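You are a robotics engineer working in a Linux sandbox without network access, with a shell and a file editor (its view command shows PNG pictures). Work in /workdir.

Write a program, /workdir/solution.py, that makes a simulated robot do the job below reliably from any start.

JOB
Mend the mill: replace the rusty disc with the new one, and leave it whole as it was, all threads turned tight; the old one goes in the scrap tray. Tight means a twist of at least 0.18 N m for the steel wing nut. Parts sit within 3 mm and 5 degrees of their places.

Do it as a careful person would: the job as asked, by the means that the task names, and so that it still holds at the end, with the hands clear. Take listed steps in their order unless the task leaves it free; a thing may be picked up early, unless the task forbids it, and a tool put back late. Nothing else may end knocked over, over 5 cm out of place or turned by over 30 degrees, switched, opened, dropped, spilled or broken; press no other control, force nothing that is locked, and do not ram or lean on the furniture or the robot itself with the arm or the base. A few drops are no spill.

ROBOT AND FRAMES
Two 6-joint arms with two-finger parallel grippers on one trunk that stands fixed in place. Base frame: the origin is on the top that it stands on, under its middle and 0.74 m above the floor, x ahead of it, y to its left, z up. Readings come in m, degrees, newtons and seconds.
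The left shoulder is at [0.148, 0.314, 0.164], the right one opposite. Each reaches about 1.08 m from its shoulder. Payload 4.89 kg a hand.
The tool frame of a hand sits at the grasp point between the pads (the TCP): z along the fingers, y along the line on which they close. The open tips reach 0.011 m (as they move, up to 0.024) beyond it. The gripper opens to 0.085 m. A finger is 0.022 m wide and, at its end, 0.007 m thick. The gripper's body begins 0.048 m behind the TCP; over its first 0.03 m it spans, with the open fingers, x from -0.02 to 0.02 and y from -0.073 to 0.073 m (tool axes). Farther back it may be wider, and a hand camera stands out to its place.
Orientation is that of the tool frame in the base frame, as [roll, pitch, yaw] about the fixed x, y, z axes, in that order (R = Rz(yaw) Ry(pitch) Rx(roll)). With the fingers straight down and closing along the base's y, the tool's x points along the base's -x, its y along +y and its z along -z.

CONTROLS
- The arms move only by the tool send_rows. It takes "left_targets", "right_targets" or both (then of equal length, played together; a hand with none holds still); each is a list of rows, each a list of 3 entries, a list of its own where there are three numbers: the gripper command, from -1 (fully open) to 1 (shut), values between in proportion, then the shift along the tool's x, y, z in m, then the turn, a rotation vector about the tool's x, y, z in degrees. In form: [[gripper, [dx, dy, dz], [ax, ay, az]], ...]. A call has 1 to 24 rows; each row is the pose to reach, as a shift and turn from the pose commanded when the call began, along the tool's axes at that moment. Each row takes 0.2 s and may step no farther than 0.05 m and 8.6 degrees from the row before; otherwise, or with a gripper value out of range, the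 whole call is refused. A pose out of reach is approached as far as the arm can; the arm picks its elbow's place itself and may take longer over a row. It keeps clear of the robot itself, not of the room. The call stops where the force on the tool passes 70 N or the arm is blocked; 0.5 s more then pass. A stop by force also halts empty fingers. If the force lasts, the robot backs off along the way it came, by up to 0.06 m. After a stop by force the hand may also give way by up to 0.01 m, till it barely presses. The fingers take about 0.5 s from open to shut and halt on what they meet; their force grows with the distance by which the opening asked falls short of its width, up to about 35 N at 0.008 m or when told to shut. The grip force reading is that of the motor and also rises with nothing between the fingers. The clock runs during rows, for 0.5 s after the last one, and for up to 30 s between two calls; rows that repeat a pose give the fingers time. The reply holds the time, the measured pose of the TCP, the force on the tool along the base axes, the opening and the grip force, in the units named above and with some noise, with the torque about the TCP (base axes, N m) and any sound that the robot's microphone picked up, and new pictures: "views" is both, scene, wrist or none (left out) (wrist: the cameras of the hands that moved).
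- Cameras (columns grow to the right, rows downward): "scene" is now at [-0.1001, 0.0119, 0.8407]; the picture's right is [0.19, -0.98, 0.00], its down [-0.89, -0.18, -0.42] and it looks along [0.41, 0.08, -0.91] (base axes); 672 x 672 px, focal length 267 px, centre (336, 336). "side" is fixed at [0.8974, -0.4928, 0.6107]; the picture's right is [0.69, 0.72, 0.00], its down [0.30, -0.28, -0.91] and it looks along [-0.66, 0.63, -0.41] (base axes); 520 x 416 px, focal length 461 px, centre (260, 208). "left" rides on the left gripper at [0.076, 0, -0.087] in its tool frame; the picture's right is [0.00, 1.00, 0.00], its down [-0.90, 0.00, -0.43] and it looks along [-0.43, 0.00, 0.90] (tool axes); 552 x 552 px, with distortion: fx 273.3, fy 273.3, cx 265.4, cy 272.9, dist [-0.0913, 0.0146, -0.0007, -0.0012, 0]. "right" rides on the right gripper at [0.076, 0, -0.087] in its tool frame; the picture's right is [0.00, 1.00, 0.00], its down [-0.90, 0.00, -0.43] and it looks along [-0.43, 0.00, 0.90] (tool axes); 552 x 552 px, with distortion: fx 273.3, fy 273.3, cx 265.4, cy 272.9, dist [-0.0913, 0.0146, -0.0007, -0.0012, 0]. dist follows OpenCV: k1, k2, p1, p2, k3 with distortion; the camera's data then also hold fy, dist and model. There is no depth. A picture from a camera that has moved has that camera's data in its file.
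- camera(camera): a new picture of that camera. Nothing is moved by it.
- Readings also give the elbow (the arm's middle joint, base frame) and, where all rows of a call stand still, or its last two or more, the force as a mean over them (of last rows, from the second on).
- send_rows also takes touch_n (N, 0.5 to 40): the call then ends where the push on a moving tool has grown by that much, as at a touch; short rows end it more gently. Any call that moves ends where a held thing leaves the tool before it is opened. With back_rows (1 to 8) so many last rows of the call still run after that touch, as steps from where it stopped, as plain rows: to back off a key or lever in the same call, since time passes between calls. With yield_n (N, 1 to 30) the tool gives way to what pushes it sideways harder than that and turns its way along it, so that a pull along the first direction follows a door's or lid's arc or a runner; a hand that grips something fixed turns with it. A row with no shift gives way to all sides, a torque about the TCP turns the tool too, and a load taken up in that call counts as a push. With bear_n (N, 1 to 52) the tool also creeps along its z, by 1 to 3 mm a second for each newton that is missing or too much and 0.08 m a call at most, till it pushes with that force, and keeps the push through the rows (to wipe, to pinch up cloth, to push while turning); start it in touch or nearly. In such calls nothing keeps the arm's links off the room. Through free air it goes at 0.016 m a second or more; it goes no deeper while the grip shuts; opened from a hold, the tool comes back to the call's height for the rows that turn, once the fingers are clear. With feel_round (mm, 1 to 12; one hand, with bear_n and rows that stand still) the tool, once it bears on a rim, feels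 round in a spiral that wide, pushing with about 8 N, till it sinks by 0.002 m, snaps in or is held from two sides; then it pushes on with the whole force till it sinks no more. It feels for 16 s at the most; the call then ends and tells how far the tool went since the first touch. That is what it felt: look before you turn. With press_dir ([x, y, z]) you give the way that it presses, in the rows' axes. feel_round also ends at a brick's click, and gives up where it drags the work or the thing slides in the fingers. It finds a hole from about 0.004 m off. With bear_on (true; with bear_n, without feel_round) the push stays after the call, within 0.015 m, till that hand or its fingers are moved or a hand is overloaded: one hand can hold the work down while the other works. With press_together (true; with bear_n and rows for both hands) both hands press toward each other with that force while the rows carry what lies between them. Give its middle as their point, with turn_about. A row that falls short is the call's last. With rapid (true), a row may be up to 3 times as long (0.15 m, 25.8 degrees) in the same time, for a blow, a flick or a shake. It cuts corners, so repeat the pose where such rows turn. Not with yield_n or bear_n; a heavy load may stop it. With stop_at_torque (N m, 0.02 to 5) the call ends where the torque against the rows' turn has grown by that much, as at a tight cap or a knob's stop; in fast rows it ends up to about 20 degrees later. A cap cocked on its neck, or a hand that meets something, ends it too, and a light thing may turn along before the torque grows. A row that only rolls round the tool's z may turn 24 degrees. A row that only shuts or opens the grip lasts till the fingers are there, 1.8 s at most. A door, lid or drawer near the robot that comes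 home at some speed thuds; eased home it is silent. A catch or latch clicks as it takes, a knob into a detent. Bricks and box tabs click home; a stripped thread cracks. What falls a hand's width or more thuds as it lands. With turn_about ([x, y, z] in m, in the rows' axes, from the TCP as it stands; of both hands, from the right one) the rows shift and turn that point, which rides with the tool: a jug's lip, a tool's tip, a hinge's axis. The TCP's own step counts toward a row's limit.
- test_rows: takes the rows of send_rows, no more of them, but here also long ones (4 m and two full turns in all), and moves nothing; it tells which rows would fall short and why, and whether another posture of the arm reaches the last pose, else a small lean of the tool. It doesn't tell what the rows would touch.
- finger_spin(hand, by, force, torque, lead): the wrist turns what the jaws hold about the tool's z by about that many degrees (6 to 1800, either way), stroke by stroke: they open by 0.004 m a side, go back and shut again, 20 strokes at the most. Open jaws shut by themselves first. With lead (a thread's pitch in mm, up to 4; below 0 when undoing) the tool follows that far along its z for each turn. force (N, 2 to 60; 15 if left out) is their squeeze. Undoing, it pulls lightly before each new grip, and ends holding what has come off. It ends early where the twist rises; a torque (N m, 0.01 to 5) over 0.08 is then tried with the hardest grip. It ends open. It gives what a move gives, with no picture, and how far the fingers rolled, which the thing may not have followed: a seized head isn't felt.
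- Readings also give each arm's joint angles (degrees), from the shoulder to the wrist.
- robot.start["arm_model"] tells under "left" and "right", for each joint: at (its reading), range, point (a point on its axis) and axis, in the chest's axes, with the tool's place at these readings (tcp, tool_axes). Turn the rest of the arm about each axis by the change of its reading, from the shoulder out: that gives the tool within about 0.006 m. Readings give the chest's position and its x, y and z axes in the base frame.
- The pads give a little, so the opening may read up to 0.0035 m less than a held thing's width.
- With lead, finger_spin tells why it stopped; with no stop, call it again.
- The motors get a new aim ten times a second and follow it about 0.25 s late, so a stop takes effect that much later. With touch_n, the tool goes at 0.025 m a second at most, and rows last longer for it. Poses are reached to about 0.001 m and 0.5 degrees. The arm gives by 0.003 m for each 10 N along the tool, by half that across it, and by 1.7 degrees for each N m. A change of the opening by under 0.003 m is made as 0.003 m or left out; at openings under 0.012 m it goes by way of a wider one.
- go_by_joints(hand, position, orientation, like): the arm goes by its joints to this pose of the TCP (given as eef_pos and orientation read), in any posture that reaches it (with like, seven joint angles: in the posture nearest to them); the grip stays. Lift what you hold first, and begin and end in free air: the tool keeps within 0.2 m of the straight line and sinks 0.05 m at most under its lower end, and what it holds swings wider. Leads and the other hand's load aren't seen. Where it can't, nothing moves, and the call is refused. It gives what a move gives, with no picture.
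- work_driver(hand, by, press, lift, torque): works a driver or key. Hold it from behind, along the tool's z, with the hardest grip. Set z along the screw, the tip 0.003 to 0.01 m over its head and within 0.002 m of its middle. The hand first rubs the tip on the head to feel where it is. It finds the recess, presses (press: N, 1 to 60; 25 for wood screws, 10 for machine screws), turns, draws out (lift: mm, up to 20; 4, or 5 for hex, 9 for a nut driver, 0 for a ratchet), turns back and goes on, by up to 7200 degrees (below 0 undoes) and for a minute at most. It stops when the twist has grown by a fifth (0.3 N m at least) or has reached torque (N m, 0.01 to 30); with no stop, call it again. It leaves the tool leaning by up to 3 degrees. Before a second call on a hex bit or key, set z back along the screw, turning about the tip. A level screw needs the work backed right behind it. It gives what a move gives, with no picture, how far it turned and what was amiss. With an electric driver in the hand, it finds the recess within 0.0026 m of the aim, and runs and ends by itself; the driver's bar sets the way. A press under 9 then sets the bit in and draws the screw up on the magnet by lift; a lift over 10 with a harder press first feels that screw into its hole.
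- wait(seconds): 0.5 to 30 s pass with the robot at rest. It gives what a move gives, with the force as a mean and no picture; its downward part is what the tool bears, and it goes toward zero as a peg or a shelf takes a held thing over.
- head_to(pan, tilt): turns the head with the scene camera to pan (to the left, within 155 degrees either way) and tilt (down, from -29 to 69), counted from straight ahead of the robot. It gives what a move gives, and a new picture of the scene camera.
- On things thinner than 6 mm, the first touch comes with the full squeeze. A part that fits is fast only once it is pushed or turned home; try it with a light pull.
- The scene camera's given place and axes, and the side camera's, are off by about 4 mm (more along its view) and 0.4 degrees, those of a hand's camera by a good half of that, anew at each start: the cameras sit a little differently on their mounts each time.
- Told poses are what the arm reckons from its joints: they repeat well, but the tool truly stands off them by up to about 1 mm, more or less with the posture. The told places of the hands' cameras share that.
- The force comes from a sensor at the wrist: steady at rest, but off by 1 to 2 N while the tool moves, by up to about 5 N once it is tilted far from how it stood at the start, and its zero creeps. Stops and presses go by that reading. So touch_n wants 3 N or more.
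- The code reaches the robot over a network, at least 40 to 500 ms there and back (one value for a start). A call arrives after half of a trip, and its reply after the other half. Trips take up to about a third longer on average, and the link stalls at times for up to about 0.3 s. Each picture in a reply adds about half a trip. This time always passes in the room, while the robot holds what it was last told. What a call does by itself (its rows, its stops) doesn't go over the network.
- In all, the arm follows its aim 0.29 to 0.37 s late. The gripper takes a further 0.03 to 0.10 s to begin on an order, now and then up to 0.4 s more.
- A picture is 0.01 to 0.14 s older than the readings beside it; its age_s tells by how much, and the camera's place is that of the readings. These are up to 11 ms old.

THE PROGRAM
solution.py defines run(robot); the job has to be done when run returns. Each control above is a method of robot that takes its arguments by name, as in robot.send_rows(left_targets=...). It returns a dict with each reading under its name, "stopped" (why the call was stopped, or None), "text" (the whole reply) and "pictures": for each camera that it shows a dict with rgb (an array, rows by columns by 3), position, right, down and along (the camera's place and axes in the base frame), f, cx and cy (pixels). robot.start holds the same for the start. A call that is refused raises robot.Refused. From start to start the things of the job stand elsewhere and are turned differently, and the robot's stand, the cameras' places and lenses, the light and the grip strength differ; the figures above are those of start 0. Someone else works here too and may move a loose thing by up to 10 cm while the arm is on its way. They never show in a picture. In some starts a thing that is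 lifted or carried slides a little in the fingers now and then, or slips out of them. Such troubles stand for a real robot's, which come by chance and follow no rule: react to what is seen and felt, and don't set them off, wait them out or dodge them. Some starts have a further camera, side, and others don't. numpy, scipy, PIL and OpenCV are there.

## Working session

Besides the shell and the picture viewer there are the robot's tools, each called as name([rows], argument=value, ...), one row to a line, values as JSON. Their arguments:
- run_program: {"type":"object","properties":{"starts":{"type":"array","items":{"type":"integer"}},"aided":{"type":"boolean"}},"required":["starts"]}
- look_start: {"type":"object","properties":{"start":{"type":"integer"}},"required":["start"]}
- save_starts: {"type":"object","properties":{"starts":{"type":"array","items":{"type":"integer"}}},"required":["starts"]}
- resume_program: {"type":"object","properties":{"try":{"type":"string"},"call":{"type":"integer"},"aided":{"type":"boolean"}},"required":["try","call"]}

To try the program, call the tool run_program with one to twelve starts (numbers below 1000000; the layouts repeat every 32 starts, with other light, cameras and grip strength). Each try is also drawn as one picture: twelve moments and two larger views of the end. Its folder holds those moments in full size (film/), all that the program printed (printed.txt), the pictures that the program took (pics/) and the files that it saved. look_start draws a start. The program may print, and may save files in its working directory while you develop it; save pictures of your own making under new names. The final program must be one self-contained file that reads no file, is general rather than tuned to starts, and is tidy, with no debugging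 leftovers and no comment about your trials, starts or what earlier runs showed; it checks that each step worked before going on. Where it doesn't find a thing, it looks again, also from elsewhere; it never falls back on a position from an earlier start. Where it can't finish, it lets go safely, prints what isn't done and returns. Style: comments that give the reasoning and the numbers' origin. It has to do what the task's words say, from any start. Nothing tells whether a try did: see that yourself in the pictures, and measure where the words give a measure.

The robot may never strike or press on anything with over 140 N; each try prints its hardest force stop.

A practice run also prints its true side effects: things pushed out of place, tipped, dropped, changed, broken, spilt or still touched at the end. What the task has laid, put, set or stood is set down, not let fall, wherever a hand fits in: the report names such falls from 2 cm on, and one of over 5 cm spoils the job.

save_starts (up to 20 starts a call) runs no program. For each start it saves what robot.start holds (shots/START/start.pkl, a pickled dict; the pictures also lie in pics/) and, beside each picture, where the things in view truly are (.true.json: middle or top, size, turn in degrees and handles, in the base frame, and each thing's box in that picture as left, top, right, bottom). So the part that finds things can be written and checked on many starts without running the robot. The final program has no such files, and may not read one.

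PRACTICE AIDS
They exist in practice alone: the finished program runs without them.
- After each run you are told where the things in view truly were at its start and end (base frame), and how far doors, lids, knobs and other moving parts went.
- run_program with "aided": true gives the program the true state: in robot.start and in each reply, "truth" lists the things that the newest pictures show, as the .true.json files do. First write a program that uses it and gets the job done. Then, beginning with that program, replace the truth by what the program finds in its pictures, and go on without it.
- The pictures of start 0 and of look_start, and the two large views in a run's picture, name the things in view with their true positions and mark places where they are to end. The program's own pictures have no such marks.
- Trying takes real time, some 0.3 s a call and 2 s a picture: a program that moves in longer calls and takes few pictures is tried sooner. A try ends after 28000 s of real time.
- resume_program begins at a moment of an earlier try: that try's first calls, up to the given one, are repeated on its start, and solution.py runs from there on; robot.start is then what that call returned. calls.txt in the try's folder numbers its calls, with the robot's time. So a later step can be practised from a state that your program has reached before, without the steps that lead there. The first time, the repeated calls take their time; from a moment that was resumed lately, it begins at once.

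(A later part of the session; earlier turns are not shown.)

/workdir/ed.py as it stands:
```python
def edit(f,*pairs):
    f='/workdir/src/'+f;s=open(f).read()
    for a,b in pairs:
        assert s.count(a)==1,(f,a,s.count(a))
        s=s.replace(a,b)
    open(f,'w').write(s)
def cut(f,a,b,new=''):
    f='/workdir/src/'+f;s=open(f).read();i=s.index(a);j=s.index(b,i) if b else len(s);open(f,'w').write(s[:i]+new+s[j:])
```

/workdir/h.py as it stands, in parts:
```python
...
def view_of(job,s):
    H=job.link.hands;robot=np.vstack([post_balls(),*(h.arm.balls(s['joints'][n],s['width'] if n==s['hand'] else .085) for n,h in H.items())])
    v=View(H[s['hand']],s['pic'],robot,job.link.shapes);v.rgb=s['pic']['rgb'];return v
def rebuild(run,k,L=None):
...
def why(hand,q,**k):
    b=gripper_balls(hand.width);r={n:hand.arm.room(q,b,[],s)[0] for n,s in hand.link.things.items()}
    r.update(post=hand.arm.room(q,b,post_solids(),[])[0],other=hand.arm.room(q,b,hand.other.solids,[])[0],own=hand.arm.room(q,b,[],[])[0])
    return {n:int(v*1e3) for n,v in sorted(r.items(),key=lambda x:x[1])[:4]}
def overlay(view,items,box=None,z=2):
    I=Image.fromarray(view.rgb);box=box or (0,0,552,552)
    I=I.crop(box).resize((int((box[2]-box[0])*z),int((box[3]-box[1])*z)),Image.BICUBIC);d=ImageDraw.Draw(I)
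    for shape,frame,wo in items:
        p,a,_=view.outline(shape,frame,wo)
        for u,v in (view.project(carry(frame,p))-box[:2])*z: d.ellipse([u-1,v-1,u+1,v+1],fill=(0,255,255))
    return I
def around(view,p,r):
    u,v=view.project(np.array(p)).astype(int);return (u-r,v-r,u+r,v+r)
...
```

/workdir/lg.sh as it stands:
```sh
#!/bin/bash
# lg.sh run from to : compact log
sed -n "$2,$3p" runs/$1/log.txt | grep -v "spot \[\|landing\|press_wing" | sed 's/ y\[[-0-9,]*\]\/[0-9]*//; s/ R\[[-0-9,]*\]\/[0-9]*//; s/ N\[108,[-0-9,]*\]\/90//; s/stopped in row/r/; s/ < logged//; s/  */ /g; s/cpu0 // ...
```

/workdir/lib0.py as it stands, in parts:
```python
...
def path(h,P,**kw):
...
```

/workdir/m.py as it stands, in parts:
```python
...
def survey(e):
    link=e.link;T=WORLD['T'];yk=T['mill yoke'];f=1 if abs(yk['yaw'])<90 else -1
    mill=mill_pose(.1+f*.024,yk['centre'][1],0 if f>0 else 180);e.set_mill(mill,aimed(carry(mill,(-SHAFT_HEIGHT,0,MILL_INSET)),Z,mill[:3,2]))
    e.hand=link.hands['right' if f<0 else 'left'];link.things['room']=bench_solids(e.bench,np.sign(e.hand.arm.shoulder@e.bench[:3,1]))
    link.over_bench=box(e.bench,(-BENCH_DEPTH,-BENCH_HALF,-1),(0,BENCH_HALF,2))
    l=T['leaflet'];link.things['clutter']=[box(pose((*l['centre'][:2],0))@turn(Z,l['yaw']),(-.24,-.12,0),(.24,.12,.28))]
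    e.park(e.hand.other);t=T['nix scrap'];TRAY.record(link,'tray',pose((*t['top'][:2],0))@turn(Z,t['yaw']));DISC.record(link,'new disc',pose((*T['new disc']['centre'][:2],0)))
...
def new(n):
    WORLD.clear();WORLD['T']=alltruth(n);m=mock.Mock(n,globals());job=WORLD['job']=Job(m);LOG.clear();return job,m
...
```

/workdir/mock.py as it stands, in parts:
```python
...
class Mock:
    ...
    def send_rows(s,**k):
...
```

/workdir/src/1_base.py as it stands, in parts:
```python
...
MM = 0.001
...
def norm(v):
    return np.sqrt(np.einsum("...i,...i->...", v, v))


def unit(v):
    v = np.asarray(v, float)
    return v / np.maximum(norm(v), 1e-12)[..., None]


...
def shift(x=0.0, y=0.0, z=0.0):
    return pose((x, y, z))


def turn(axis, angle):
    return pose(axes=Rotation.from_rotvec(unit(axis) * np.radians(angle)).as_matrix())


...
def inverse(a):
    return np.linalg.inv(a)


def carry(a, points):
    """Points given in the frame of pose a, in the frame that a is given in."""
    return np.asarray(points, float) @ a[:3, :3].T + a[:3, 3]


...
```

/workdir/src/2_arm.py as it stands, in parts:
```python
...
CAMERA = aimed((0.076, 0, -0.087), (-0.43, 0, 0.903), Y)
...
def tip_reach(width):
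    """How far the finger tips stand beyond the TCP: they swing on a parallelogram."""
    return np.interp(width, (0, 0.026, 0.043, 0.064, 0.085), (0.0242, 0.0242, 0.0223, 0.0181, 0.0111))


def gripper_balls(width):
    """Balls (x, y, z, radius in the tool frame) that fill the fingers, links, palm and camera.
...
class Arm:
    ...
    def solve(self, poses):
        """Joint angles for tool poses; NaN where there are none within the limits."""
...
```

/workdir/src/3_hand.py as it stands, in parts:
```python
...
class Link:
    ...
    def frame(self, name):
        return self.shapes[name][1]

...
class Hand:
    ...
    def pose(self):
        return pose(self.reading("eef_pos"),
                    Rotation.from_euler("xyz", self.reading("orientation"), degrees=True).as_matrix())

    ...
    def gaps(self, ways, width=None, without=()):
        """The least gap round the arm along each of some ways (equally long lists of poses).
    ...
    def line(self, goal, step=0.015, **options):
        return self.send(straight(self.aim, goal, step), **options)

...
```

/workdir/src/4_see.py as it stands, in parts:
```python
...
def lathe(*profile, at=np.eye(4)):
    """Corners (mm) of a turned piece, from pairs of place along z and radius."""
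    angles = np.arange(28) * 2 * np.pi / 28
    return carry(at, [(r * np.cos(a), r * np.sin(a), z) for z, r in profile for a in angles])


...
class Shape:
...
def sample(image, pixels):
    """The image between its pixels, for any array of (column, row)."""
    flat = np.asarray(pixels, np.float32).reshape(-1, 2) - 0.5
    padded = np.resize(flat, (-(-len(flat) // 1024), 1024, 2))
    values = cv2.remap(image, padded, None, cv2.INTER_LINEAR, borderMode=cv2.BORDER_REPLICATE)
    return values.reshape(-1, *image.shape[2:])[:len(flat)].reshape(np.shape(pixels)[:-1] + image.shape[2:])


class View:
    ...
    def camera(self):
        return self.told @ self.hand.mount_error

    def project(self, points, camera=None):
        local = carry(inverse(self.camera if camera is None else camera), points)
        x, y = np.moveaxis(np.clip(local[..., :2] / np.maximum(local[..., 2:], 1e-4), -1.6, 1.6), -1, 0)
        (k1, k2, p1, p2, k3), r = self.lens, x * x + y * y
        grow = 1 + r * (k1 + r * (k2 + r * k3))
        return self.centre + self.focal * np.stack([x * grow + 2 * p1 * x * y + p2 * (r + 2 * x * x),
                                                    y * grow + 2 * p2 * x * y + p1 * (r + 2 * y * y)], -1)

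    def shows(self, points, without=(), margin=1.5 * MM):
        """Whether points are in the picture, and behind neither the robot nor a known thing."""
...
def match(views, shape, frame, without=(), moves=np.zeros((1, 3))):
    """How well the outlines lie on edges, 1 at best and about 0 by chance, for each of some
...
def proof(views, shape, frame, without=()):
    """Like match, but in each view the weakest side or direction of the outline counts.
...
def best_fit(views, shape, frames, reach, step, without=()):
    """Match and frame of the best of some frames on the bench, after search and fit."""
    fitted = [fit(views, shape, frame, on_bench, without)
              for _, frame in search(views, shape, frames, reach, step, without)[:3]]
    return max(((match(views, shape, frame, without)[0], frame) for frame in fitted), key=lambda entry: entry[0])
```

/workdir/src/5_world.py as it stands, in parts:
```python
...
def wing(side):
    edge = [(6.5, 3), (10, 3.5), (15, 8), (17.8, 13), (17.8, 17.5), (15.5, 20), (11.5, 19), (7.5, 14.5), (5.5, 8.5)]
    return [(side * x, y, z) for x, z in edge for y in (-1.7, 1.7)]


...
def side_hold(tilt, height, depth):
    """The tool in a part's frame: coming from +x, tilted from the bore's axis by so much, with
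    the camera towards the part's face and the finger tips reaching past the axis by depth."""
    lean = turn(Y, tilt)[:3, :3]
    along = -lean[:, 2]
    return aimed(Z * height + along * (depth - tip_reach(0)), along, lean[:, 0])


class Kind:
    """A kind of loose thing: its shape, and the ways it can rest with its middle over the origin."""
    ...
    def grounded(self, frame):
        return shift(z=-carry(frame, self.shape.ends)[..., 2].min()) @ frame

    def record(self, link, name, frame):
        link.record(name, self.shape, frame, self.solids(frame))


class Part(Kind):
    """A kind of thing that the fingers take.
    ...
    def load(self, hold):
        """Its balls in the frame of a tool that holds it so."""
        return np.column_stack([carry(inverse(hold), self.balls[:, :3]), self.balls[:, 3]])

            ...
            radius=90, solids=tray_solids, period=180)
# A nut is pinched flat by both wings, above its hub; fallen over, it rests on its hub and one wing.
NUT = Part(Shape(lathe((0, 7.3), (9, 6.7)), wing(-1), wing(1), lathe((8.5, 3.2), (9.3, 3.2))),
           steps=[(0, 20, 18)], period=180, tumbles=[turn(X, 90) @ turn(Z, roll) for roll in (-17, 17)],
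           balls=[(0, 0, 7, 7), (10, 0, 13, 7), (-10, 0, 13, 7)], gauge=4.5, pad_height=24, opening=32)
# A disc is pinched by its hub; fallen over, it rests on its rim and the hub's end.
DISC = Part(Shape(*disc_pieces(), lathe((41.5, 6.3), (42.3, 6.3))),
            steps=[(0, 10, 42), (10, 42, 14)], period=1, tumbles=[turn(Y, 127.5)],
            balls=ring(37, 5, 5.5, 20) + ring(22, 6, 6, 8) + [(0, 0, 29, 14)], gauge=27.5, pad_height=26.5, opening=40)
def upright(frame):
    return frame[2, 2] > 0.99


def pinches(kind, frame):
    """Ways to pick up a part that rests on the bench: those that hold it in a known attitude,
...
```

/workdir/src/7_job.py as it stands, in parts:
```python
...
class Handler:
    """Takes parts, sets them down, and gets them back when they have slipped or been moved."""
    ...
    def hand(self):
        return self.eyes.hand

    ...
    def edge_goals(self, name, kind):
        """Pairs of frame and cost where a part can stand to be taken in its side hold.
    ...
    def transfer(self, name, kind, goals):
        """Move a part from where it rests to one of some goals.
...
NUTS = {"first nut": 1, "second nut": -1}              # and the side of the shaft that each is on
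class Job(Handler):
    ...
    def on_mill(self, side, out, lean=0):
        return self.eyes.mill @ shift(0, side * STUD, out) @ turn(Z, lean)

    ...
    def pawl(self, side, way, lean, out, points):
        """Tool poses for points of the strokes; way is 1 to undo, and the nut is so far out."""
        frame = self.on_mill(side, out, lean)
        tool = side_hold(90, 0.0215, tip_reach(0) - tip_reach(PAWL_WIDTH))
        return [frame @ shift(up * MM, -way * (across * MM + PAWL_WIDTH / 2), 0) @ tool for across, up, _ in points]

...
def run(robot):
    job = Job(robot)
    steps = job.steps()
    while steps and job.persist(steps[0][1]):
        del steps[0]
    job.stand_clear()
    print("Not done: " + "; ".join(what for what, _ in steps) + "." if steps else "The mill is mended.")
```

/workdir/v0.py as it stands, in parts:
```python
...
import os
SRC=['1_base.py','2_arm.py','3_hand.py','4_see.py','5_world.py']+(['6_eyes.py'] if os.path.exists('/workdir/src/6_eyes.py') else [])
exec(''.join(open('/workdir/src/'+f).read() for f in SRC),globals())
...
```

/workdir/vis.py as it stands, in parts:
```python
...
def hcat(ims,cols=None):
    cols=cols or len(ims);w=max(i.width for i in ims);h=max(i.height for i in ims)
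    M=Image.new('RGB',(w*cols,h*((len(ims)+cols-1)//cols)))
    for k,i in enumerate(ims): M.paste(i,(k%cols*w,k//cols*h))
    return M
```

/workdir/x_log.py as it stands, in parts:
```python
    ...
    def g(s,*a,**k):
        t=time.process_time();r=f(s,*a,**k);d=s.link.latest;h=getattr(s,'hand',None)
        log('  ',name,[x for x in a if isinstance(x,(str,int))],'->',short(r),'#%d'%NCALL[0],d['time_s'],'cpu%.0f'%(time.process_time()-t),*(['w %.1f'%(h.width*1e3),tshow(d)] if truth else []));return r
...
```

```bash
cd /workdir && for s in 1 2 4 7 8 11 13 17 19 20; do echo "== $s"; grep "press_wing\|tighten \[\|handle the .* nut\|turn the\|FEEL\|down tight" runs/034_start$s/log.txt | sed 's/   press_wing \[\([01]\)\] -> \([TF]\)[a-z]* #\([0-9]*\).*/P\1\2#\3/; s/   best handle the \(.\).* nut /H\1/; s/   best turn the \(.\).* nut /t\1/; s/ gap /g/; s/   tighten.*/OK/; s/.*FEEL.*: \(\[.*\]\).\]/FEEL\1/; s/FAIL.*/FAIL/' | tr '\n' ' '; echo; done; ./lg.sh 034_start4 48 62
```

```text
== 1
Hf(75,30,0.017)g15 Hs(75,-15,0.017)g15 tf(0)g7 ts(-15)g7 FEEL[0.0013, 0.0004, 0.0015] tf(15)g7 P0T#388 OK FEEL[0.009, 0.0001, 0.0014] ts(0)g7 P0T#463 OK 
== 2
Hf(79,-20,0.007)g10 Hs(75,0,0.017)g15 tf(-5)g7 ts(-15)g7 FEEL[0.0016, 0.0003, -0.0027] tf(5)g2 P0T#348 OK ts(0)g7 P0T#420 OK 
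== 4
Hf(79,-20,0.007)g10 Hs(75,0,0.017)g15 tf(0)g7 ts(-15)g7 tf(10)g3 P0F#323 P1F#337 P1F#353 P0F#356 P1F#371 P1F#386 FAIL tf(0)g7 tf(10)g3 P0F#490 P1F#504 P1F#520 P1F#536 P1F#551 FAIL tf(0)g7 tf(10)g3 P0T#666 OK ts(0)g7 P0T#738 OK 
== 7
Hf(75,30,0.017)g15 Hs(75,-15,0.017)g15 tf(0)g7 ts(-15)g7 FEEL[0.0008, 0.0008, 0.0019] tf(15)g7 P0T#351 OK ts(0)g7 P0T#424 OK 
== 8
Hf(79,-20,0.007)g9 Hs(75,0,0.017)g15 tf(-5)g7 ts(-15)g7 FEEL[0.0274, 0.0001, 0.0002] FEEL[0.0084, 0.0, 0.0022] tf(5)g2 FAIL tf(-5)g7 FEEL[0.0093, -0.0026, 0.0034] tf(5)g2 FAIL tf(-5)g7 tf(5)g2 P0T#958 OK 
== 11
Hf(75,30,0.017)g15 Hs(75,-15,0.017)g14 tf(0)g7 ts(-15)g7 FEEL[0.0003, 0.0002, -0.0012] tf(15)g7 P0T#475 OK ts(0)g7 P0T#557 OK 
== 13
Hf(75,10,0.017)g15 Hs(83,25,0.007)g5 tf(0)g7 ts(-5)g2 FEEL[0.0107, -0.0008, -0.0008] tf(15)g7 P0T#318 OK FEEL[0.009, 0.0008, 0.0019] ts(5)g7 FAIL ts(-5)g2 FEEL[0.0086, 0.0024, 0.0005] ts(5)g7 FAIL ts(-5)g2 ts(5)g7 P0T#602 OK 
== 17
Hf(83,40,0.007)g6 Hs(75,0,0.017)g15 tf(20)g4 ts(-15)g7 tf(10)g6 P0T#326 OK ts(0)g7 P0T#406 OK 
== 19
Hf(75,20,0.017)g15 Hs(79,-40,0.007)g2 tf(0)g7 ts(-10)g5 tf(15)g7 P0T#392 OK ts(-20)g4 P0T#475 OK 
== 20
Hf(83,40,0.007)g6 Hs(75,0,0.017)g15 tf(20)g4 ts(-15)g7 tf(10)g6 P0T#345 OK ts(0)g7 P0T#416 OK 
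 find tray <[210.4 169.5 0. ] up1.00 y86> err [ 1.4 0.5 11. ] views 1 proof 0.47 #221 435.2
 find rusty disc <[215.1 170.5 4. ] up1.00 y-1> err [1.1 0.5 0.1] views 3 proof 0.46 #233 448.6
DONE scrap_disc #233 448.6 cpu 26 N[-3,-119,21]/0 n[-3,-300,10]/0 n[-3,-220,10]/0
 find new disc <[ -2.9 -119.6 0. ] up1.00 y-75> err [ 0.1 -0.6 0.2] views 1 proof 0.65 #239 460.6
 clasp ['new disc'] #245 471.9 w 25.9 N[-3,-121,21]/0 n[-3,-300,10]/0 n[-3,-220,10]/0
 #252 494.6 r 24: touch [ 97.9 -100.2 135.4] [-0.1, 1.6, -4.3] 0.0259
 let_go [] #254 497.4 w 40.3 n[-3,-300,10]/0 n[-3,-220,10]/0
DONE fit_disc #254 497.4 cpu 28 n[-3,-300,10]/0 n[-3,-220,10]/0
 best slide the yoke (1,75,0) gap 6
 clasp ['yoke'] #260 505.3 w 16.6 n[-3,-300,10]/0 n[-3,-220,10]/0
 #261 509.0 r 15: touch [ 96.7 -39.9 138.2] [-0.9, 0.2, 0.7] 0.0166
 let_go [] #263 511.9 w 30.1 n[-3,-300,10]/0 n[-3,-220,10]/0
DONE slide_yoke #263 511.9 cpu 28 n[-3,-300,10]/0 n[-3,-220,10]/0
 find first nut <[ -3.1 -219.6 0. ] up1.00 y180> err [-0.1 0.4 0. ] views 1 proof 0.15 #267 515.3
```

```bash
cd /workdir
cat > /tmp/o.py <<'E'
import sys;sys.path.insert(0,'/workdir')
from h import *
ims=[]
for run in('034_start3','034_start8'):
  L=sh2.load(run);job,_=rebuild(run,10,L);n=0
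  if run[-1]=='3': print(L[12]['truth'])
  for s in L[8:]:
    v=view_of(job,s)
    for t in s['truth']:
        if 'nut' in t['name'] and t['centre'][2]<.009:
            d=norm(v.camera[:3,3]-t['centre'])
            if d<.33 and v.shows(np.array([t['centre']]),list(job.link.shapes))[0] and n<12:
                I=overlay(v,[],around(v,t['centre'],40),2.5);ImageDraw.Draw(I).text((2,2),f"{run[-1]}/{s['k']} d{d:.2f} t{t['tilt']}",fill=(0,255,255));ims.append(I);n+=1
vis.hcat(ims,6).save('/tmp/s.png')
E
python3 /tmp/o.py
```

```text
[{'name': 'new disc', 'centre': [-0.004, -0.122, 0.021], 'size': [0.084, 0.084, 0.042], 'yaw': -37.0, 'tilt': 0, 'foot_top_z': [0.0, 0.042]}, {'name': 'mill yoke', 'centre': [0.092, 0.1, 0.124], 'size': [0.025, 0.137, 0.085], 'yaw': 180.0, 'tilt': 90, 'foot_top_z': [0.112, 0.137]}, {'name': 'steel wing nut', 'centre': [0.066, 0.04, 0.125], 'size': [0.036, 0.015, 0.02], 'yaw': 177.0, 'tilt': 90, 'foot_top_z': [0.107, 0.143]}, {'name': 'steel wing nut', 'centre': [0.066, 0.16, 0.125], 'size': [0.036, 0.015, 0.02], 'yaw': 177.0, 'tilt': 90, 'foot_top_z': [0.107, 0.143]}, {'name': 'rusty disc', 'centre': [0.108, 0.1, 0.124], 'size': [0.084, 0.084, 0.042], 'yaw': 0.0, 'tilt': 90, 'foot_top_z': [0.082, 0.166]}, {'name': 'nix scrap', 'top': [0.038, 0.191, 0.004], 'size': [0.144, 0.124], 'yaw': -73.0}, {'name': 'scrap tray', 'centre': [0.038, 0.191, 0.015], 'size': [0.15, 0.13, 0.03], 'yaw': -73.0, 'tilt': 0, 'foot_top_z': [0.0, 0.03]}, {'name': 'hand mill crank', 'centre': [0.315, 0.099, 0.053], 'handles': [[0.339, 0.1, 0.03]], 'moves': 'turns', 'axis': [1.0, 0.0, 0.0], 'pivot': [0.274, 0.1, 0.125], 'now': 0.0, 'shut_open': [0.0, 360.0]}]
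```

View /tmp/s.png

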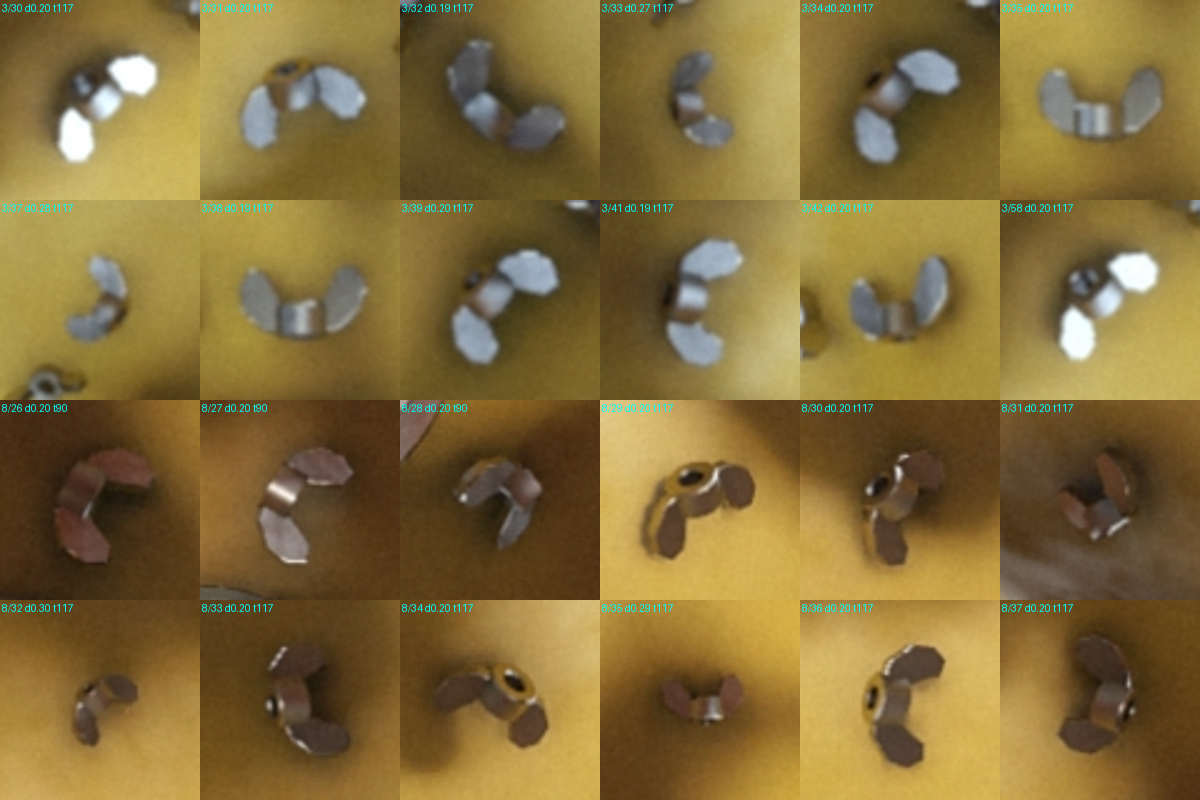

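```bash
cd /workdir && cat > nutdata.py <<'E'
# gathers close views of nuts on the bench from runs: list of (run,k,view,truth,shapes)
from h import *
import os,pickle
def gather(runs,dmax=.33):
    out=[]
    for run in runs:
        L=sh2.load(run)
        if len(L)<12: continue
        job,_=rebuild(run,10,L)
        for s in L[8:]:
            v=None
            for t in s['truth']:
                if 'nut' in t['name'] and t['centre'][2]<.02:
                    v=v or view_of(job,s);v.shapes={};d=norm(v.camera[:3,3]-t['centre'])
                    if d<dmax and v.shows(np.array([t['centre']]))[0]: out.append((run,s['k'],v,t,d))
    return out
E
cat > /tmp/o.py <<'E'
import sys;sys.path.insert(0,'/workdir')
from nutdata import *
D=[d for d in gather(['034_start3','034_start8'],.22) if d[3]['tilt']==117]
K=Kind(NUT.shape,18,None,180,[turn(X,117)]);rests=[r for r in K.rests if not upright(r)]
acc=[];g=np.arange(-22,22,.1);h=np.arange(24,-4,-.1)
for run,k,v,t,d in D:
    q,f=best_fit([v],NUT.shape,[pose((*t['centre'][:2],0))@r for r in rests],.004,.001)
    print(k,round(q,2),round(proof([v],NUT.shape,f),2),(carry(f,NUT.shape.middle)-t['centre'])*1e3,end=' | ')
    if abs(unit(v.camera[:3,3]-f[:3,3])@f[:3,1])>.85:
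        P=np.stack(np.broadcast_arrays(g[None,:],1.7,h[:,None]),-1)*MM
        acc.append(sample(v.grain[...,0],v.project(carry(f,P))))
A=np.mean(acc,0);A=(A+A[:,::-1])/2;print(len(acc))
I=Image.fromarray(np.uint8(255*A/A.max())).convert('RGB').resize((1320,840));d=ImageDraw.Draw(I)
for x in range(-20,21,5): d.line([(x+22)*30,0,(x+22)*30,840],fill=(0,90,200));d.text(((x+22)*30,2),str(x))
for z in range(0,21,5): d.line([0,(24-z)*30,1320,(24-z)*30],fill=(0,90,200));d.text((2,(24-z)*30),str(z))
d.polygon([((x+22)*30,(24-z)*30) for x,_,z in wing(1)[::2]],outline=(255,0,0))
I.resize((990,630)).save('/tmp/s.png')
E
python3 /tmp/o.py
```

```text
30 0.6 0.37 [-0.01  0.05  0.05] | 31 0.64 0.56 [0.17 0.43 0.05] | 32 0.51 0.37 [0.78 0.26 0.05] | 34 0.59 0.43 [0.92 0.12 0.05] | 35 0.57 0.44 [ 0.86 -0.65  0.05] | 38 0.51 0.4 [0.68 0.04 0.05] | 39 0.56 0.37 [0.59 0.18 0.05] | 41 0.62 0.51 [ 1.18 -0.08  0.05] | 42 0.48 0.3 [ 0.38 -1.74  0.05] | 58 0.61 0.43 [ 0.22 -0.14  0.05] | 59 0.66 0.53 [0.99 0.05 0.05] | 60 0.57 0.42 [ 0.37 -0.06  0.05] | 62 0.56 0.32 [0.96 0.54 0.05] | 63 0.54 0.42 [ 2.43 -1.19  0.05] | 65 0.65 0.53 [1.   0.37 0.05] | 66 0.56 0.42 [ 0.24 -0.67  0.05] | 68 0.6 0.39 [ 0.95 -0.27  0.05] | 69 0.53 0.36 [ 0.57 -1.25  0.05] | 71 0.56 0.34 [0.64 0.38 0.05] | 72 0.49 0.29 [ 0.89 -0.95  0.05] | 74 0.6 0.47 [ 0.69 -0.22  0.05] | 75 0.56 0.31 [ 0.47 -1.21  0.05] | 77 0.63 0.53 [0.18 0.1  0.05] | 78 0.57 0.33 [ 0.55 -1.49  0.05] | 29 0.56 0.37 [0.46 0.47 0.05] | 30 0.42 0.19 [0.05 0.71 0.05] | 31 0.35 0.24 [-0.34  0.91  0.05] | 33 0.42 0.2 [0.19 0.3  0.05] | 34 0.56 0.46 [0.48 0.95 0.05] | 36 0.63 0.53 [1.19 0.42 0.05] | 37 0.45 0.28 [0.12 0.48 0.05] | 39 0.51 0.4 [0.67 0.35 0.05] | 40 0.58 0.39 [0.78 0.56 0.05] | 43 0.53 0.36 [1.11 0.75 0.05] | 44 0.42 0.2 [ 1.26 -0.03  0.05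] | 47 0.68 0.58 [1.24 0.25 0.05] | 48 0.52 0.36 [0.6  1.04 0.05] | 102 0.5 0.36 [ 0.17 -0.55  0.05] | 106 0.41 0.21 [-0.15  0.72  0.05] | 107 0.48 0.3 [ 1.24 -0.22  0.05] | 110 0.41 0.2 [-0.24  0.44  0.05] | 112 0.39 0.23 [-0.46 -0.05  0.05] | 113 0.49 0.27 [ 0.88 -0.14  0.05] | 117 0.6 0.49 [-1.98  0.61  0.05] | 122 0.5 0.31 [-0.41  0.26  0.05] | 123 0.5 0.28 [-1.54  0.33  0.05] | 125 0.59 0.37 [-0.68  0.96  0.05] | 126 0.47 0.33 [0.33 0.29 0.05] | 128 0.48 0.3 [-1.08  0.41  0.05] | 129 0.51 0.33 [-0.02  0.77  0.05] | 134 0.47 0.32 [-0.34  0.27  0.05] | 135 0.48 0.23 [-0.98  0.02  0.05] | 136 0.51 0.35 [-0.19  0.59  0.05] | 138 0.57 0.43 [0.01 0.64 0.05] | 139 0.43 0.29 [-0.24  1.47  0.05] | 142 0.53 0.28 [-0.83  0.66  0.05] | 143 0.47 0.33 [-1.07  0.61  0.05] | 145 0.54 0.45 [-0.53  1.21  0.05] | 146 0.47 0.33 [-1.39  0.61  0.05] | 151 0.52 0.31 [-0.86  0.13  0.05] | 152 0.52 0.41 [0.17 0.01 0.05] | 154 0.45 0.28 [-1.12  1.2   0.05] | 158 0.29 0.14 [0.06 1.04 0.05] | 159 0.57 0.4 [-0.54  0.86  0.05] | 161 0.39 0.27 [-0.99  0.89  0.05] | 162 0.58 0.42 [0.02 0.41 0.05] | 164 0.62 0.51 [-0.23  0.62  0.05] | 165 0.56 0.45 [-0.63  1.55  0.05] | 168 0.49 0.36 [-0.95  0.87  0.05] | 43
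```

View /tmp/s.png

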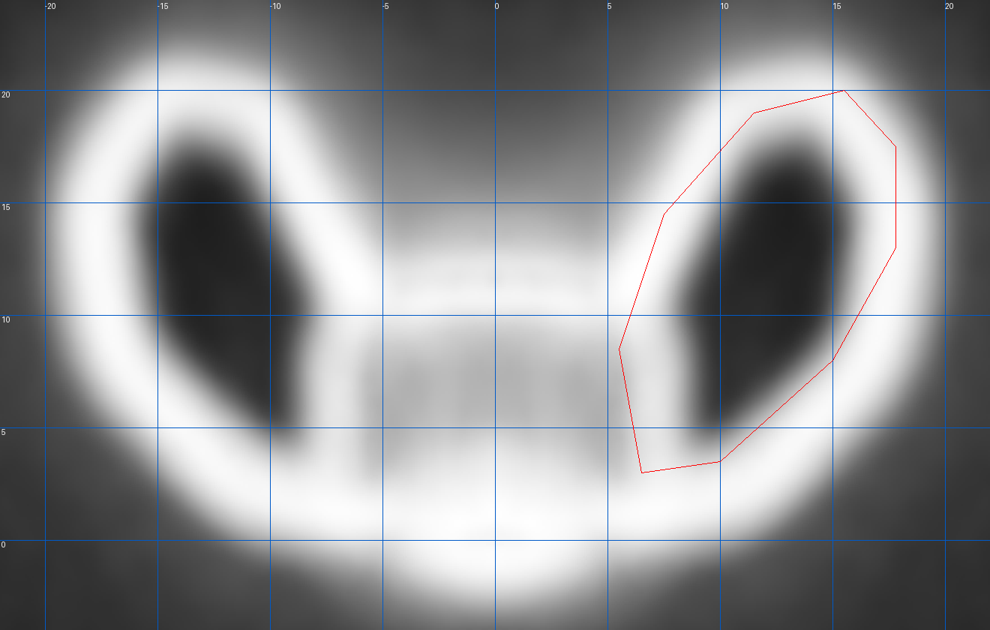

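```bash
cd /workdir && cat > /tmp/o.py <<'E'
import sys;sys.path.insert(0,'/workdir')
from nutdata import *
D=gather([f'034_start{n}' for n in (1,2,3,4,7,8,11,13,17,19,20)],.23)
rng=np.random.default_rng(0);by={}
for d in D: by.setdefault(0 if d[3]['tilt']<5 else d[3]['tilt'],[]).append(d)
print({k:len(v) for k,v in by.items()})
D=by[0][::max(1,len(by[0])//70)]+by[117][::2]+by[90]
def shape(p):
    e=p[:18].reshape(9,2);th,r0,r1,h,b=p[18:]
    return Shape(lathe((0,r0),(h,r1)),*[[(s*x,y,z) for x,z in e for y in(-th,th)] for s in(-1,1)],lathe((h-.5,b),(h+.3,b)),lathe((-.3,b),(.3,b)))
p=np.array([6.5,1.5,10.5,2,15.5,7,17.8,12,17.8,17,15,20,11,19.5,7.5,14.5,5.5,9, 1.9,7.3,6.7,10.5,3.2])
def poses(S):
    K=Kind(S,18,None,180,[turn(X,117),turn(X,90)@turn(Z,17),turn(X,90)@turn(Z,-17)]);F=[]
    for run,k,v,t,d in D:
        rests=[r for r in K.rests if abs(np.degrees(np.arccos(r[2,2]))-t['tilt'])<8]
        F.append(best_fit([v],S,[pose((*t['centre'][:2],0))@r for r in rests],.003,.001)[1])
    return F
def score(S,F): return np.array([match([d[2]],S,f)[0] for d,f in zip(D,F)])
def report(S,F):
    m=score(S,F);pr=np.array([proof([d[2]],S,f) for d,f in zip(D,F)]);tl=np.array([d[3]['tilt'] for d in D])
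    print([(round(m[k].mean(),2),np.percentile(pr[k],[5,25,50]).round(2).tolist()) for k in (tl<5,tl==90,tl==117)],flush=True)
report(NUT.shape,poses(NUT.shape))
for it,st in enumerate((.7,.5,.35)):
    F=poses(shape(p));report(shape(p),F);best=score(shape(p),F).mean()
    for i in range(len(p)):
        for s in(st,-st):
            q=p.copy();q[i]+=s*(.5 if i in(18,19,20) else 1);v=score(shape(q),F).mean()
            if v>best+2e-4: best,p=v,q;break
    print(p.round(1).tolist())
report(shape(p),poses(shape(p)))
E
time python3 /tmp/o.py
```

```text
{0: 157, 117: 69, 90: 9}
[(np.float64(0.46), [0.16, 0.24, 0.31]), (np.float64(0.55), [0.33, 0.4, 0.44]), (np.float64(0.51), [0.2, 0.3, 0.35])]
[(np.float64(0.49), [0.17, 0.26, 0.34]), (np.float64(0.56), [0.32, 0.37, 0.4]), (np.float64(0.55), [0.25, 0.34, 0.38])]
[6.5, 1.5, 10.5, 2.0, 15.5, 7.0, 17.8, 12.0, 17.8, 17.0, 14.3, 20.0, 11.0, 19.5, 8.2, 15.2, 5.5, 9.0, 1.9, 7.3, 6.7, 10.5, 3.2]
[(np.float64(0.5), [0.15, 0.27, 0.35]), (np.float64(0.57), [0.37, 0.39, 0.41]), (np.float64(0.55), [0.23, 0.32, 0.38])]
[6.5, 1.5, 10.5, 2.0, 15.5, 7.0, 17.8, 12.0, 17.8, 17.0, 14.3, 20.0, 11.0, 19.5, 8.2, 15.2, 5.5, 9.0, 1.9, 7.3, 6.7, 10.5, 3.2]
[(np.float64(0.5), [0.15, 0.27, 0.35]), (np.float64(0.57), [0.37, 0.39, 0.41]), (np.float64(0.55), [0.23, 0.32, 0.38])]
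[6.5, 1.5, 10.5, 2.0, 15.5, 7.0, 17.8, 12.0, 17.8, 17.0, 14.3, 20.0, 11.0, 19.5, 8.2, 14.8, 5.5, 9.0, 1.9, 7.3, 6.7, 10.5, 3.2]
[(np.float64(0.5), [0.17, 0.28, 0.34]), (np.float64(0.57), [0.35, 0.37, 0.41]), (np.float64(0.55), [0.26, 0.32, 0.39])]
real	1m1.615s
user	1m5.962s
sys	0m3.767s
```

```bash
cd /workdir && cat > /tmp/e.py <<'E'
import sys;sys.path.insert(0,'/workdir')
from ed import *
edit('5_world.py',
('''    edge = [(6.5, 3), (10, 3.5), (15, 8), (17.8, 13), (17.8, 17.5), (15.5, 20), (11.5, 19), (7.5, 14.5), (5.5, 8.5)]
    return [(side * x, y, z) for x, z in edge for y in (-1.7, 1.7)]''',
'''    edge = [(6.5, 1.5), (10.5, 2), (15.5, 7), (17.8, 12), (17.8, 17), (14.3, 20), (11, 19.5), (8.2, 15), (5.5, 9)]
    return [(side * x, y, z) for x, z in edge for y in (-1.9, 1.9)]'''),
('''# A nut is pinched flat by both wings, above its hub; fallen over, it rests on its hub and one wing.
NUT = Part(Shape(lathe((0, 7.3), (9, 6.7)), wing(-1), wing(1), lathe((8.5, 3.2), (9.3, 3.2))),
           steps=[(0, 20, 18)], period=180, tumbles=[turn(X, 90) @ turn(Z, roll) for roll in (-17, 17)],
''','''# A nut is pinched flat by both wings, above its hub. Fallen over, it rests on its hub's side and
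# one wing, or on its hub's rim and both wings. The two thin pieces draw the ends of its bore.
NUT = Part(Shape(lathe((0, 7.3), (10.5, 6.7)), wing(-1), wing(1), *(lathe((z - 0.3, 3.2), (z + 0.3, 3.2)) for z in (0, 10.5))),
           steps=[(0, 20, 18)], period=180, tumbles=[turn(X, 117), *(turn(X, 90) @ turn(Z, roll) for roll in (-17, 17))],
'''))
E
python3 /tmp/e.py; cat > /tmp/o.py <<'E'
import sys;sys.path.insert(0,'/workdir')
from m import *
job,m=new(8);LOOK[0]=False;job.eyes.survey();link=job.link;W=job.hand
for r in (turn(X,117),turn(X,90)@turn(Z,17)):
    f=shift(.17,-.26,0)@turn(Z,30)@NUT.grounded(r)
    (holds,op,sink),_=pinches(NUT,f)
    for h in holds[::2]:
        tip=[carry(h,(x,0,tip_reach(.036)))*1e3 for x in(-.011,.011)]
        print('pick tilt %.0f'%np.degrees(np.arccos(-(f@h)[2,2])),'stand tilt %.0f'%np.degrees(np.arccos(-h[2,2])),'tip corners in nut',tip,'gap',W.gaps([[f@h]],op)*1e3, W.gaps([[f@h@turn(Z,180)]],op)*1e3)
print(NUT.grounded(turn(X,117))[2,3],NUT.shape.middle)
E
python3 /tmp/o.py
```

```text
pick tilt 10 stand tilt 107 tip corners in nut [array([ 0.  , -3.34,  0.83]), array([ 0.  ,  3.09, 21.87])] gap [-1000.] [-1000.]
pick tilt 20 stand tilt 97 tip corners in nut [array([ 0.  , -1.36, -3.34]), array([ 0.  ,  1.32, 18.5 ])] gap [-1000.] [-1000.]
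pick tilt 30 stand tilt 87 tip corners in nut [array([ 0.  ,  2.51, -3.22]), array([ 0.  ,  1.36, 18.75])] gap [-1000.] [-1000.]
pick tilt 40 stand tilt 77 tip corners in nut [array([ 0.  ,  6.18, -2.69]), array([ 0.  ,  1.23, 18.75])] gap [-1000.] [-1000.]
pick tilt 10 stand tilt 80 tip corners in nut [array([0.04, 0.13, 0.86]), array([-1.08, -3.52, 22.53])] gap [-1000.] [-1000.]
pick tilt 20 stand tilt 70 tip corners in nut [array([ 1.11,  3.63, -1.95]), array([-1.09, -3.57, 18.72])] gap [-1000.] [-1000.]
pick tilt 30 stand tilt 60 tip corners in nut [array([ 2.1 ,  6.87, -0.09]), array([-1.11, -3.65, 18.96])] gap [-1000.] [-1000.]
pick tilt 40 stand tilt 50 tip corners in nut [array([2.99, 9.77, 2.04]), array([-1.15, -3.75, 18.89])] gap [-1000.] [-1000.]
0.010772722390748835 [0.   0.   0.01]
```

```bash
cd /workdir && cat > /tmp/o.py <<'E'
import sys;sys.path.insert(0,'/workdir')
from h import *
L=sh2.load('034_start0');job,_=rebuild('034_start0',11,L);hand=job.hand
for n,s in NUTS.items(): NUT.record(job.link,n,job.on_mill(s,0))
job.holds['new disc']=side_hold(66,DISC.pad_height,.013)
def pu(s,name,kind,frame,hold,opening,*a):
    T=frame@hold;hand.link.latest[hand.name+'_width']=opening;print(T[:3,3]*1e3,T[:3,2],T[:3,0],why(hand,hand.arm.solve(T)))
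    b=gripper_balls(opening);P=carry(T,b[:,:3])
    for n in job.link.things:
        if n in('room','clutter','new disc'):continue
        d=np.min([s(P) for s in job.link.things[n]],0)-b[:,3];print(n,round(d.min()*1e3,1),b[d.argmin()]*1e3)
    sys.exit()
Handler.pick_up=pu
job.transfer('new disc',DISC,job.edge_goals('new disc',DISC))
E
python3 /tmp/o.py; ls runs/034_start0/film | head -20; sed -n 58,61p runs/034_start0/calls.txt | cut -c1-300
```

```text
[141.38 175.38  38.83] [-0.49 -0.1  -0.87] [ 0.85  0.16 -0.5 ] {'new disc': 6, 'second nut': 14, 'room': 16, 'yoke': 22}
mill 71.3 [-7.  28.5 16.9  4.5]
yoke 22.7 [ -8.  59. -72.  12.]
rusty disc 52.4 [ -8.    51.5  -51.55  12.  ]
first nut 62.8 [ -8.  59. -72.  12.]
second nut 14.3 [  0.   0. -68.  20.]
tray 165.8 [ -8.    51.5  -51.55  12.  ]
00_0s.png
01_19s.png
02_30s.png
03_43s.png
04_56s.png
05_70s.png
06_93s.png
07_105s.png
08_124s.png
09_146s.png
10_166s.png
11_186s.png
58 92.8 s send_rows
59 94.7 s send_rows
60 97.3 s send_rows
61 98.8 s send_rows
```

```bash
cd /workdir && cat > solution.py <<'E'
def run(robot):
    for c in ("scene","left","side"):
        try: robot.camera(camera=c)
        except Exception as e: print(c,'none')
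    for k in range(5):
        d=robot.send_rows(left_targets=[[-0.18,[0,0,0.002],[0,0,0]]]*3)
        print(d['left_eef_pos'],d['left_wrist_force'],d['left_ft_torque'])
        if sum(f*f for f in d['left_wrist_force'])>400: break
    robot.camera(camera='scene')
E
```

```text
(no output)
```

resume_program(try="034_start0", call=60)

```text
start 0: the program ran to its end; ended at 105 s after 8 calls; force stops 0; side effects: nix nut0 is still touched; picture: runs/035_start0/film.png
truly, at the start (base frame, m): new disc middle [0.135, 0.173, 0.021], turned -25.0 degrees; mill yoke middle [0.108, 0.1, 0.124], turned 0.0 degrees; steel wing nut middle [0.134, 0.16, 0.125], turned -3.0 degrees; steel wing nut middle [0.134, 0.04, 0.125], turned -3.0 degrees; rusty disc middle [0.092, 0.1, 0.124], turned 180.0 degrees; nix scrap top [0.145, -0.12, 0.004], turned 87.0 degrees
truly, at the end (base frame, m): new disc middle [0.135, 0.173, 0.021], turned -25.0 degrees; mill yoke middle [0.108, 0.1, 0.124], turned 2.0 degrees; steel wing nut middle [0.134, 0.16, 0.125], turned 47.0 degrees; steel wing nut middle [0.134, 0.04, 0.125], turned -70.0 degrees; rusty disc middle [0.092, 0.1, 0.124], turned 180.0 degrees; nix scrap top [0.145, -0.12, 0.004], turned 87.0 degrees; hand mill crank middle [-0.115, 0.101, 0.053], turned to 0.0 degrees (shut 0.0, open 360.0); scrap tray middle [0.145, -0.12, 0.015], turned 87.0 degrees
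truly, parts that move: hand mill crank turns from 0 (shut) to 360 (open) degrees: 0 at the start, 0 to 0 on the way, 0 at the end
[0.1432, 0.1755, 0.0423] [1.1, 0.7, 6.0] [-0.21, 0.22, 0.02]
[0.1429, 0.175, 0.0421] [3.1, 0.2, 6.2] [-0.14, 0.39, 0.11]
[0.1428, 0.1749, 0.0419] [2.6, 1.3, 15.8] [-0.38, 0.33, 0.09]
[0.1427, 0.1743, 0.0422] [3.4, 1.9, 22.0] [-0.52, 0.42, 0.05]
```

```bash
cd /workdir && ls runs/035_start0/pics; python3 - <<'E'
import json,glob
from PIL import Image
import vis
fs=sorted(glob.glob('runs/035_start0/pics/*.png'))[-4:]
for f in fs:
    if 'left' in f: print(json.load(open(f[:-4]+'.json')))
vis.hcat([Image.open(f).resize((600,int(600*Image.open(f).height/Image.open(f).width))) for f in fs[:3]],3).save('/tmp/s.png')
E
```

```text
075_scene.json
075_scene.png
076_left.json
076_left.png
077_side.json
077_side.png
083_scene.json
083_scene.png
{'position': [0.251, 0.1974, 0.0801], 'right': [0.1898, -0.9818, -0.0051], 'down': [-0.555, -0.1116, 0.8243], 'along': [-0.8099, -0.1537, -0.5661], 'f': 273.3, 'cx': 265.4, 'cy': 272.9, 'fy': 273.3, 'dist': [-0.0913, 0.0146, -0.0007, -0.0012, 0], 'model': 'radial', 'age_s': 0.018}
```

View /tmp/s.png

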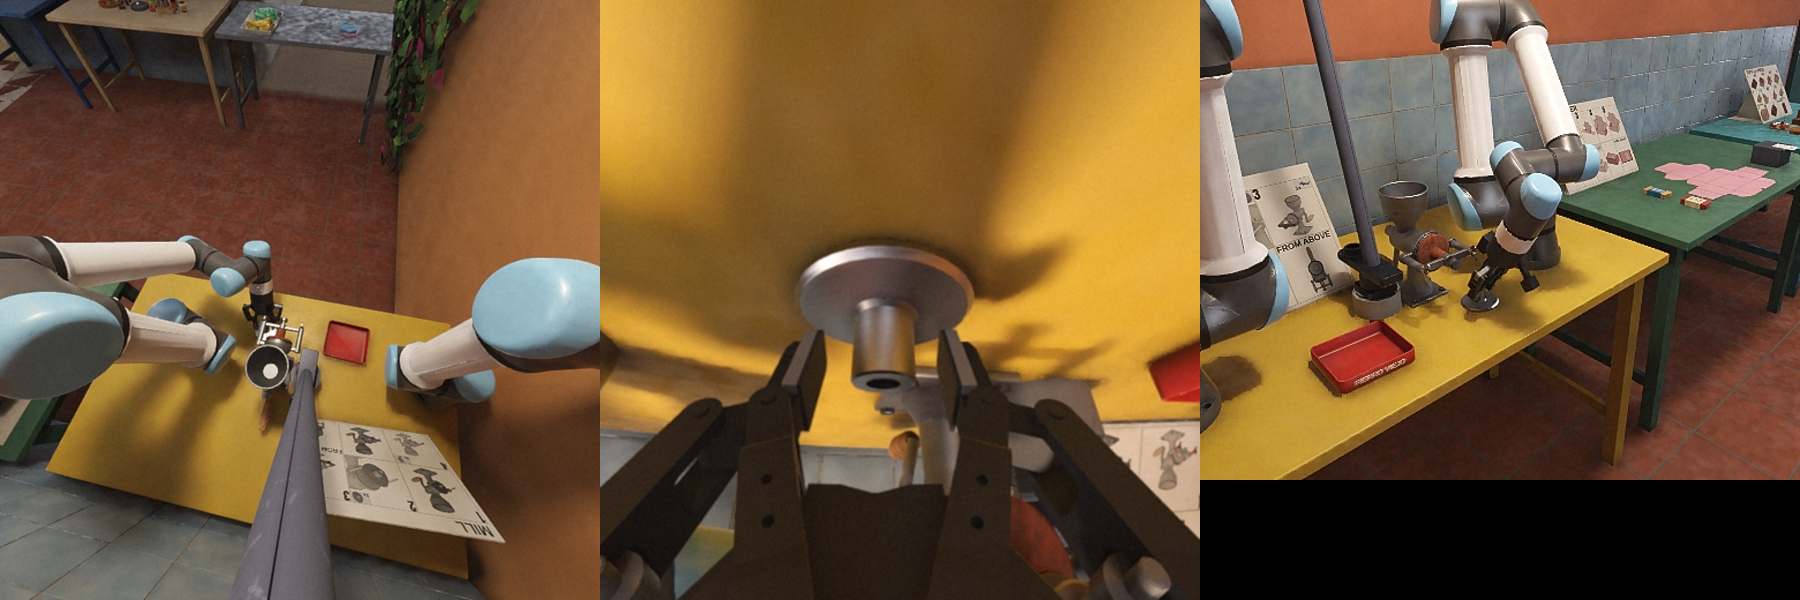

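```bash
cd /workdir && cat > /tmp/o.py <<'E'
import sys,json;sys.path.insert(0,'/workdir')
from h import *
c=json.load(open('runs/035_start0/pics/076_left.json'));C=pose(c['position'],np.column_stack([c[k] for k in('right','down','along')]));T=C@inverse(CAMERA);print(T)
for p in [(144,160,139),(144,160,143),(144,160,111),(134,160,132),(150,100,137)]: print(p,carry(inverse(T),np.array(p)*MM)*1e3)
ims=[]
for f,r in(('077_side',50),('075_scene',34)):
    c=json.load(open(f'runs/035_start0/pics/{f}.json'));I=Image.open(f'runs/035_start0/pics/{f}.png')
    def pr(p):
        d=np.array(p)-c['position'];z=d@c['along'];return np.array([c['cx']+c['f']*(d@c['right'])/z,c['cy']+c['f']*(d@c['down'])/z]),c['f']/z
    u,_=pr((.17,.17,.11));u=u.astype(int);z=300/r;J=I.crop((u[0]-r,u[1]-r,u[0]+r,u[1]+r)).resize((600,600),Image.BICUBIC);J=J.point(lambda v:255*(v/255)**.6);K=J.copy();d=ImageDraw.Draw(K)
    for b in gripper_balls(.05):
        q,s=pr(carry(T,b[:3]));q=(q-u+r)*z;s*=b[3]*z;d.ellipse([*(q-s),*(q+s)],outline=(0,255,255))
    for p in [(144,160,139),(144,160,111)]:
        q=(pr(np.array(p)*MM)[0]-u+r)*z;d.ellipse([*(q-3),*(q+3)],fill=(255,0,0))
    ims+=[J,K]
vis.hcat(ims,2).save('/tmp/s.png')
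E
python3 /tmp/o.py
```

```text
[[ 0.85  0.19 -0.49  0.14]
 [ 0.17 -0.98 -0.09  0.18]
 [-0.5  -0.01 -0.87  0.04]
 [ 0.    0.    0.    1.  ]]
(144, 160, 139) [-50.62  16.1  -81.88]
(144, 160, 143) [-52.62  16.08 -85.34]
(144, 160, 111) [-36.59  16.25 -57.64]
(134, 160, 132) [-55.6   14.24 -70.89]
(150, 100, 137) [-54.53  76.16 -77.66]
```

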